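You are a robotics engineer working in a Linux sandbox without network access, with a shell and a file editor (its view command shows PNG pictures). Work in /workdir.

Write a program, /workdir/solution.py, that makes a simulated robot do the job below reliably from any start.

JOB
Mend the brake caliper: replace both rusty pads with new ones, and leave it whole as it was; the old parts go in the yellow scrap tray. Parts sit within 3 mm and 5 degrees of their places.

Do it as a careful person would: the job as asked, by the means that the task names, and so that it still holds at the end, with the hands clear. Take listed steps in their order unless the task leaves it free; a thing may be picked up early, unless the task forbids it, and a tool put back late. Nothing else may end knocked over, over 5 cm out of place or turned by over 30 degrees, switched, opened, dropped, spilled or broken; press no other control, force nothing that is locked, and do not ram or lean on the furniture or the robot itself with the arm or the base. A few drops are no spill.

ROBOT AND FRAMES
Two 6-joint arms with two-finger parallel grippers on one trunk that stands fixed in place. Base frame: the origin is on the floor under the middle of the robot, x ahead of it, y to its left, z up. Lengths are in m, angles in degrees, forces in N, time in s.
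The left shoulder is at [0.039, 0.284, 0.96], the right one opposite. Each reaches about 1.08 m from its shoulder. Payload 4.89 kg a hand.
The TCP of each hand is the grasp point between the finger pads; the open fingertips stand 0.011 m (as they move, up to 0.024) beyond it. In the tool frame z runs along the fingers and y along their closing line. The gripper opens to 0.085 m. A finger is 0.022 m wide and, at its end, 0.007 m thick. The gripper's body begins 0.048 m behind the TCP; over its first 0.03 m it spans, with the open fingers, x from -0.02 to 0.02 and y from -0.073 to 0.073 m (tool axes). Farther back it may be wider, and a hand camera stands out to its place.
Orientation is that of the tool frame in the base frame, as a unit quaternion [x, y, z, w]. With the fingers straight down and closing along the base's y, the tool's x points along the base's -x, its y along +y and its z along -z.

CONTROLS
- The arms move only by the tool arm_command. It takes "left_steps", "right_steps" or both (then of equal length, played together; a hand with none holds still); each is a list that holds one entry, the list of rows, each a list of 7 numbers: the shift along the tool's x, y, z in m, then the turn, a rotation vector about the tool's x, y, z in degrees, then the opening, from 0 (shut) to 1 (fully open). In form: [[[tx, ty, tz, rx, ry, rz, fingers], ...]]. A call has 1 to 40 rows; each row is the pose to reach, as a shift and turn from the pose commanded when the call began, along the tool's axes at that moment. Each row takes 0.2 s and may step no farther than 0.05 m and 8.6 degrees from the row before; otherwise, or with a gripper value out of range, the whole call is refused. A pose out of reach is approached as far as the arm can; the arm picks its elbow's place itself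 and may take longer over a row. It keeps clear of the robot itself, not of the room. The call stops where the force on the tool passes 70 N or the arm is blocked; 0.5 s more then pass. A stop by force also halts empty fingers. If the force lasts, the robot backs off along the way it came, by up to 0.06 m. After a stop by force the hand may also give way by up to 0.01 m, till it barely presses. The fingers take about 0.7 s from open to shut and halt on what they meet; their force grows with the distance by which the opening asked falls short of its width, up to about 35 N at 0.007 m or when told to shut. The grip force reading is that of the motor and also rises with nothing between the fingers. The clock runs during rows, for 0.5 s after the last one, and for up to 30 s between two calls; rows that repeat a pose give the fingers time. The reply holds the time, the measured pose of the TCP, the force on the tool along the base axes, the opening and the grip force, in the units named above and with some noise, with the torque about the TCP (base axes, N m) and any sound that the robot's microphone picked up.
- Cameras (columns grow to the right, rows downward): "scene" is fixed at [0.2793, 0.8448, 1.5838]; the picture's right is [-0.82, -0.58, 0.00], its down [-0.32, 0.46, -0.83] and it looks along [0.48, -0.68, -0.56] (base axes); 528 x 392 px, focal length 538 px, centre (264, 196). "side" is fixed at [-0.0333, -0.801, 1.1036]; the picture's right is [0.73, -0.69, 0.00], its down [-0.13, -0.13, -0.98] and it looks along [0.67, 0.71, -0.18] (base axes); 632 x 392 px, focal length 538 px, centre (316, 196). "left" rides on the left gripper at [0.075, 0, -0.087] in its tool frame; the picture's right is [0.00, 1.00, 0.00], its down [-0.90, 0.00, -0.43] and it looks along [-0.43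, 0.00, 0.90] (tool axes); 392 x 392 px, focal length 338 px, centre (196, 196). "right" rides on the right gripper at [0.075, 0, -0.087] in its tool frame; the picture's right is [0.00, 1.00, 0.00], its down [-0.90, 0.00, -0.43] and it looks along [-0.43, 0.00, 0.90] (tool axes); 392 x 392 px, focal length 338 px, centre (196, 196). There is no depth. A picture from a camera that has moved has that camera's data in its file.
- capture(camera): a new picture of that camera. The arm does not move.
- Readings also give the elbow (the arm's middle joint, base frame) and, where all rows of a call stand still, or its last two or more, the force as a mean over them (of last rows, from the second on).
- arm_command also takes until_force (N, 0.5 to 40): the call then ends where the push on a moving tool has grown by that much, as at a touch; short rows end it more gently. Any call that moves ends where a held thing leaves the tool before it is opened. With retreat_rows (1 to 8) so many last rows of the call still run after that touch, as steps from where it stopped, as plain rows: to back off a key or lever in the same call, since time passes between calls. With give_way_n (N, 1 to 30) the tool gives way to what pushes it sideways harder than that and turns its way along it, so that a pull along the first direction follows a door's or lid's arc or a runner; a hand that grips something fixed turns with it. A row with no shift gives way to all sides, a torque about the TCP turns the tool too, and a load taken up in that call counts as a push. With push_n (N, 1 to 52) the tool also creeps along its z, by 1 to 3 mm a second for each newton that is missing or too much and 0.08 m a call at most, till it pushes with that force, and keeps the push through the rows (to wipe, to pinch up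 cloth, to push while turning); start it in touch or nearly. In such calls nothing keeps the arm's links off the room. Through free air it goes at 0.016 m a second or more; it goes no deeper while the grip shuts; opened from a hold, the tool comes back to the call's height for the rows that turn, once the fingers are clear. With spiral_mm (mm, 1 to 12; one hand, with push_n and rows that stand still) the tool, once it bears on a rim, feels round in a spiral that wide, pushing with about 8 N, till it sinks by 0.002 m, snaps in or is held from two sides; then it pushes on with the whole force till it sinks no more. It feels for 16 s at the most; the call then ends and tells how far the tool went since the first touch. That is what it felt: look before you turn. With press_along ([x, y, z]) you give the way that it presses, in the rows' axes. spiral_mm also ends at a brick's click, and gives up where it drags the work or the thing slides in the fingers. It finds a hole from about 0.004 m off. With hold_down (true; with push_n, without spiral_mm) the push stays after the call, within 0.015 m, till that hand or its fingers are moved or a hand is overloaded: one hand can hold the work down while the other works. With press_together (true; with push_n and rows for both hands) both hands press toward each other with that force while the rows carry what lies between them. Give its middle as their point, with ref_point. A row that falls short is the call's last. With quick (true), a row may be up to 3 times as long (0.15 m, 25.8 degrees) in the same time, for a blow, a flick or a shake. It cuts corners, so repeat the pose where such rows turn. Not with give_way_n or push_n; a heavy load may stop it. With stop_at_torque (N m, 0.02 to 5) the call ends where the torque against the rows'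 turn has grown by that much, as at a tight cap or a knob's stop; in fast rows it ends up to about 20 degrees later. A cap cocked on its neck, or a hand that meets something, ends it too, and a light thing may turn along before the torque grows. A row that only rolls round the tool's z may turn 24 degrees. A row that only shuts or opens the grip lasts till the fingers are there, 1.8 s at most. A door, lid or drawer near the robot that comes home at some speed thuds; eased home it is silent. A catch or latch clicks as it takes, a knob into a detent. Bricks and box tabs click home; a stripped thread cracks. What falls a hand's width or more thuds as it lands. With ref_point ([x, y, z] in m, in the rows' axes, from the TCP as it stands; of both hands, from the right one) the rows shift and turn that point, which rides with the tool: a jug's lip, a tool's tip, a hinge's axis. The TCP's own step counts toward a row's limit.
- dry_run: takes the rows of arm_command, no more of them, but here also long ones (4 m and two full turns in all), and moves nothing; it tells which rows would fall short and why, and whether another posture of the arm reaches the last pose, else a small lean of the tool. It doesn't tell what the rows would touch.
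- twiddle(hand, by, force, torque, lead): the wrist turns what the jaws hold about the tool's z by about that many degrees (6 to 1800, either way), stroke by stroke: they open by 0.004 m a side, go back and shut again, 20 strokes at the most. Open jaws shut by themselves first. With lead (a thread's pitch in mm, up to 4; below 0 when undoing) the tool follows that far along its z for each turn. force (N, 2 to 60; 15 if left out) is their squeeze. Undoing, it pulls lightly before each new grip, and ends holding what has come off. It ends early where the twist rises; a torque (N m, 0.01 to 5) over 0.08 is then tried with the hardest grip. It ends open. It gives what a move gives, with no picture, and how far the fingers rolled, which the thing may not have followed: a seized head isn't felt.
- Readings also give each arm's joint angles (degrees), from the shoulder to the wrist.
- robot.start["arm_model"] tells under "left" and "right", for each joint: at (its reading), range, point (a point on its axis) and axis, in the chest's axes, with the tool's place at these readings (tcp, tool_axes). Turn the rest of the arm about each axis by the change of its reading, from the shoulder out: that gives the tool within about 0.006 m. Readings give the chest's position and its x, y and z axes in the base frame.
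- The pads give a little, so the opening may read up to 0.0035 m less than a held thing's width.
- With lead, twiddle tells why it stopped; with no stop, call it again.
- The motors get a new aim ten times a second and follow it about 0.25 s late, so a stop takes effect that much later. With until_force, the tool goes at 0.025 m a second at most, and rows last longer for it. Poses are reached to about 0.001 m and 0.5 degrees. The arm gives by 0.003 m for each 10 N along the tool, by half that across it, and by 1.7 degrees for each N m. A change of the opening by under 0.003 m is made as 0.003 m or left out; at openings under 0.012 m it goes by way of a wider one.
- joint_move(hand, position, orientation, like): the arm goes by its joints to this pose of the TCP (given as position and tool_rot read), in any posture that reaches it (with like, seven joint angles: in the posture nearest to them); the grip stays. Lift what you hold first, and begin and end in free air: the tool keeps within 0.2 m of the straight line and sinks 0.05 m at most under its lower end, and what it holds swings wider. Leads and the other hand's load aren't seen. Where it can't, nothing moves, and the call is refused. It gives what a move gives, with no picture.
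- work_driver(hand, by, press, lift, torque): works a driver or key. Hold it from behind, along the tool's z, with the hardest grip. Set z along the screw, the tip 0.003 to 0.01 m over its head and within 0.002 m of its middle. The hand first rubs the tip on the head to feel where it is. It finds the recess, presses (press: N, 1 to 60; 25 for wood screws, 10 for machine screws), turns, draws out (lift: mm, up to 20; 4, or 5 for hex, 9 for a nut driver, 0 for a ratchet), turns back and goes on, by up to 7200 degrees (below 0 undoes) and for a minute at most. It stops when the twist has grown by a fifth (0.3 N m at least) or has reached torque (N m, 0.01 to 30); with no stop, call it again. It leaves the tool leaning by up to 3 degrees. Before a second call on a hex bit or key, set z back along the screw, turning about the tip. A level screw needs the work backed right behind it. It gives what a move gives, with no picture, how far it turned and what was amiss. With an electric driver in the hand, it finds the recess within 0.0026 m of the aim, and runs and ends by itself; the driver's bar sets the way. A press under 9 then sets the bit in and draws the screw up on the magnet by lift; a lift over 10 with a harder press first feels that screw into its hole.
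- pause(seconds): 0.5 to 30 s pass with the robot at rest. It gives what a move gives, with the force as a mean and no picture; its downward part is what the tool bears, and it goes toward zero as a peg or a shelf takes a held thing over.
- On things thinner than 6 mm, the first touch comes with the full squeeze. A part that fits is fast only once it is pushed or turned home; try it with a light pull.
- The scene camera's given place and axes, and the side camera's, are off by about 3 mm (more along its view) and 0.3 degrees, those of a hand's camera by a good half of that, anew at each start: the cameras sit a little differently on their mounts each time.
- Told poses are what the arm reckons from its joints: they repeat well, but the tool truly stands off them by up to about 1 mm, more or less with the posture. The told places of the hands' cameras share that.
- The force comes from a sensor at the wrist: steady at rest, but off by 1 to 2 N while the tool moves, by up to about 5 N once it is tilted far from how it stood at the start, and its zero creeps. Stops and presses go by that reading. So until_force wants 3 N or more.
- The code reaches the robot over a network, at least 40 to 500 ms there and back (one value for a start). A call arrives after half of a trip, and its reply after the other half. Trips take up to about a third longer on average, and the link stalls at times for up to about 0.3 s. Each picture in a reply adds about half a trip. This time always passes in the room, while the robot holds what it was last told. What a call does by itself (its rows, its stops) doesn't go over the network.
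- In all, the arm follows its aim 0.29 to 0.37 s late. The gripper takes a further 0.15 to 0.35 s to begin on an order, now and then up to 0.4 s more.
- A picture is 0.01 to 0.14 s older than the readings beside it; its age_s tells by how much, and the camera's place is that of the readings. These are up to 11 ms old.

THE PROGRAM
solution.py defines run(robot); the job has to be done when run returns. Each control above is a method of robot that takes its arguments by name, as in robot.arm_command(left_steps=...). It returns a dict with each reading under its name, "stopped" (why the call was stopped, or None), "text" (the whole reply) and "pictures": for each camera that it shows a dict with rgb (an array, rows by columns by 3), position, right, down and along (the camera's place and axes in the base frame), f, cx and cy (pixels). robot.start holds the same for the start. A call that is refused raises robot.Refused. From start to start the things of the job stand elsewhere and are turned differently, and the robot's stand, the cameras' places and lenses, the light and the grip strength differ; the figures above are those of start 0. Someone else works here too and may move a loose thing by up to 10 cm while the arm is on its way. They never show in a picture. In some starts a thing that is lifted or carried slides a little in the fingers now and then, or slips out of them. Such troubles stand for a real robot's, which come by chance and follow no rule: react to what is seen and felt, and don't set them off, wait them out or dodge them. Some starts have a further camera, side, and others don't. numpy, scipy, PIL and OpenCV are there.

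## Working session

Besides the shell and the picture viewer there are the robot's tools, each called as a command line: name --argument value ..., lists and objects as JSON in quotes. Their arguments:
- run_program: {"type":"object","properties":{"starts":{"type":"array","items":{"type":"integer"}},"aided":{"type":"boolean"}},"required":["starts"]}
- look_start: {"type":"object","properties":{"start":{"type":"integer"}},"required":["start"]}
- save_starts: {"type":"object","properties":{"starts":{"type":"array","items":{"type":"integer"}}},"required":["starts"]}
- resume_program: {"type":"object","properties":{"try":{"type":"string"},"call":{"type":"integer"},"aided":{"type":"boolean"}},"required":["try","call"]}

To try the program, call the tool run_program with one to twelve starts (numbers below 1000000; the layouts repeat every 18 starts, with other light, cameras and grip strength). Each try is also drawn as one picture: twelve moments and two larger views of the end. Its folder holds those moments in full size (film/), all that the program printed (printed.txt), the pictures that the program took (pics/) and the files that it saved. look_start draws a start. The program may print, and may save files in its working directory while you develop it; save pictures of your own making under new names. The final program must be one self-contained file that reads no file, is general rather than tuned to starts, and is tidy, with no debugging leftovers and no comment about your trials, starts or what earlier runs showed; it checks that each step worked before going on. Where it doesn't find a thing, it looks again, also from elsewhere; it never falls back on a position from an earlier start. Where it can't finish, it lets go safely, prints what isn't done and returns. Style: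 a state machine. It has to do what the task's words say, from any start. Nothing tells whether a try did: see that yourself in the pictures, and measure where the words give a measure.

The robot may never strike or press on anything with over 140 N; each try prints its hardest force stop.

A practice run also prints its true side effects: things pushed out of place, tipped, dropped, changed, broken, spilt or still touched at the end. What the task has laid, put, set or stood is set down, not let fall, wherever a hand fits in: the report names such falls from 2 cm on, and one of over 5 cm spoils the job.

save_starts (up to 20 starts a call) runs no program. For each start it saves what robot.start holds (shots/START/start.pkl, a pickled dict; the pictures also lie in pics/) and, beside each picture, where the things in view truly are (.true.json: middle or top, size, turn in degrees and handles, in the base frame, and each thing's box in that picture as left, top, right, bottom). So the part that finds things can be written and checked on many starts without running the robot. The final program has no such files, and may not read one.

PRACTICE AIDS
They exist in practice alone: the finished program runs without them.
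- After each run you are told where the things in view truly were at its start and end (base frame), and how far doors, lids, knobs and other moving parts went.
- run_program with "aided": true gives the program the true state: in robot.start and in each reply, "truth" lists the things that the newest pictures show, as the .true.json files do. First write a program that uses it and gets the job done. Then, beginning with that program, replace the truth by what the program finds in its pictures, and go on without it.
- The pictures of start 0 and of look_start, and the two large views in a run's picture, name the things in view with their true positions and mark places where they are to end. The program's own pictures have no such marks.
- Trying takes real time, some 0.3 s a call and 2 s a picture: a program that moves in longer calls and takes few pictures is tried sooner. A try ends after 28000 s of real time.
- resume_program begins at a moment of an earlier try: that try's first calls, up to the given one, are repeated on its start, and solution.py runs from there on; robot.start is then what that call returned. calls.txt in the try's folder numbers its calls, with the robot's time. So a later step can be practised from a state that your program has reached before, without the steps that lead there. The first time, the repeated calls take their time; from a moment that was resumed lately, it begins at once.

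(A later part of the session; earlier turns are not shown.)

```bash
cd /workdir && sed -n 330,1440p solution.py | grep -n -E '^\s*(#|""")' | cut -c1-150; python -m pyflakes solution.py 2>&1 | head
```

```text
6:    """Gains that make the greyish surroundings grey."""
21:    """Visible points of a body's outline (its own frame), their normals and the colours on both sides."""
62:    """How far along its normal each outline point finds its edge (pixels), and whether it does."""
85:    """A pose after a step (mm, degrees) along and about the axes of an anchor frame."""
91:    """Lay a body's outline on the edges in some views.
95:    """
129:    """How much of a body's colour shows where it should (0 to 1), and in how many pixels it should."""
145:# ---------------------------------------------------------------- searching the table
152:# Stations along a pin (mm), and how far to either side of each the background shows.
155:# Points spread evenly over a pad (y, z in mm): where the plate is bare on both sides, and where one side is lined.
162:    """Some of the points, far from each other."""
172:    """So many poses around each of some poses, off by about `freedom` (mm, degrees) along and about their own axes."""
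181:    """Improve the best of some poses by ever smaller random steps. Returns scores and poses, the best first."""
199:    """Where, above the table, several views agree on something that no known thing accounts for."""
216:        """The pixels of some points, and how far each is neither hidden nor before a known thing of some colours."""
232:        """The places where a patch of a colour, about `size` m across, is likeliest."""
245:        """The likeliest poses for a body, given as it stands at x = y = 0, once it is turned and shifted."""
272:        """The height of the known things' tops, with four samples for each cell of the ground."""
278:        """How nearly a pin at each pose bears on something, both behind and before its centre of mass (0 to 1)."""
286:        """At stations along pins: how far each is in sight, its colours, how they stand out, and how new they are."""
298:        """How well each pose fits a new brass stub and a thin line that both stand out from what is beside them."""
315:        """How much of a pad's colour, and of its lining's speckle, each pose accounts for."""
329:# ---------------------------------------------------------------- the robot's shape and reach
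338:    """How far the fingertips stand beyond the TCP (mm) at an opening (mm)."""
343:    """The fingers as a hand camera sees them."""
360:    """Balls (x, y, z, radius) that cover the gripper and its camera, in the tool's frame."""
380:    """The stretch of an arm (m), the roll of its wrist (degrees) and balls that cover it."""
401:    """One arm with its gripper and camera. The camera's true place is taken from where it sees the fingers."""
428:        """Straight down, in the tool's axes."""
432:        """Go straight from pose to pose in rows of `step` mm. Tells why the robot stopped, if it did."""
453:# ---------------------------------------------------------------- what is where
456:    """A body that rides on a host (another thing or a hand), or stands alone. Without an offset it is lost."""
486:        """How far it may be off where it rests."""
499:        """Lying on its back and on its lining."""
507:        """How far it may be off where it rests."""
524:        """The things that are known and in no hand."""
528:        """The outline around the standing things, within which there surely is table."""
539:        """The poses of those seats of a thing that no part takes up."""
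544:        """A thing's solids with those of the parts that sit in it."""
549:        """Whether a part sits in the caliper as it should."""
561:        """How far a pin is from being home (mm)."""
565:        """Whether all of a part is within the tray's rim."""
570:        """The nearest pose in which a part lies flat on the table."""
578:        """Note a part that is in no seat: it lies flat on the table, in the tray, or on something else."""
588:        """How a pad that leans with its foot on the tray's floor will lie."""
594:# ---------------------------------------------------------------- choosing grips, places and paths
597:    """The tool with its fingertips at `tip` (mm), pointing down and by `tilt` towards x."""
606:    """On the edges of a pad's tab, just clear of its ears, with the fingertips `depth` mm past the plate's middle."""
614:# (cost, tool pose in the part's frame). Firm grips put a part into the caliper; rough ones get it up from anywhere.
630:    """The tool as in a grip on a pin, but with the front of its shut fingertips against the end of the head."""
637:    """The tool with its shut fingertips on a place, tilted away from the shoulder or by `swing` to its side."""
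645:    """Where the tool waits before it goes in to grip."""
650:    """Poses that a part goes through, from where it rests to the free air. They go along with their host."""
667:    """The same way for a round part, gripped from further to either side."""
672:    """How far all of some points are inside an outline on the table (m)."""
677:    """How far some balls stand out to a hand's side."""
684:        # The room to either side is unknown: an arm goes just past its shoulder, or as far as it stands out at first.
696:        """The least room (mm) that an arm and its load have at a pose; less than 0 where it can't be."""
710:        """How awkward some tool poses are: infinite if one is out of reach or touches something."""
723:        """The cheapest of some ways for a part in a given grip: (cost, way)."""
735:        """The best (hand, grip, source, target) to take a part one way and put it down another, or None."""
747:        """How high above the table the lowest point of a hand and its load is (m)."""
752:        """Ways to lift a part from where it rests."""
761:        """Ways out of the caliper for a pin that sits in it."""
766:        """Ways for a pin from a good view of the caliper nearly into it, best into the holes that it came from."""
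774:        """Ways for a pad into the caliper. It should leave a seat that the pad in the rack can be brought to."""
784:        """Ways onto the free seats of the pin rest or the pad rack."""
796:        """A test, made only when asked, of whether a part can be taken on from a pose."""
800:        """Where a part can be set aside: on its stand, or on the table amid the things that stand on it."""
826:        """Ways to lay a pad in the tray: its foot on the floor, leaning first by much and then by little."""
838:        """The best pose for shut fingertips to press the caliper down while the other hand goes through `tools`."""
858:        """The shift that gives room to grip a part: to the tray's middle if it is over that, else across the table."""
881:        """(hand, tool, shift) for shut fingertips to drag a low-lying part into the open, or None."""
902:        """Poses that a path may go by: around its two ends, above them and between them."""
916:        """Waypoints to a goal that keep over the things and clear of the other arm, or None."""
954:# ---------------------------------------------------------------- measuring and finding things
960:    """Keeps the world up to date from pictures."""
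975:        """(quality, pose) of the best fit from several first guesses."""
987:        """Measure a thing anew from close by. False if it isn't about where it was."""
1010:        """A held part can only slide and swing between the fingers."""
1027:        """(quality, pose) of a held pin that may have slid along itself."""
1032:        """Search the table for a standing thing, together with the parts that sit in it."""
1047:        """(quality, pose) of a pin that lies anywhere: by its brass head, or in the tray, where brass doesn't show."""
1063:        """(quality, pose) of a pad that lies anywhere, at any angle."""
1080:        """Search for a part in the seats that it fits, and then everywhere else, where it takes a `needed` quality."""
1103:        """Find every thing in some views of the table. Returns one that the job needs and that isn't found, if any."""
python3.13: No module named pyflakes
```

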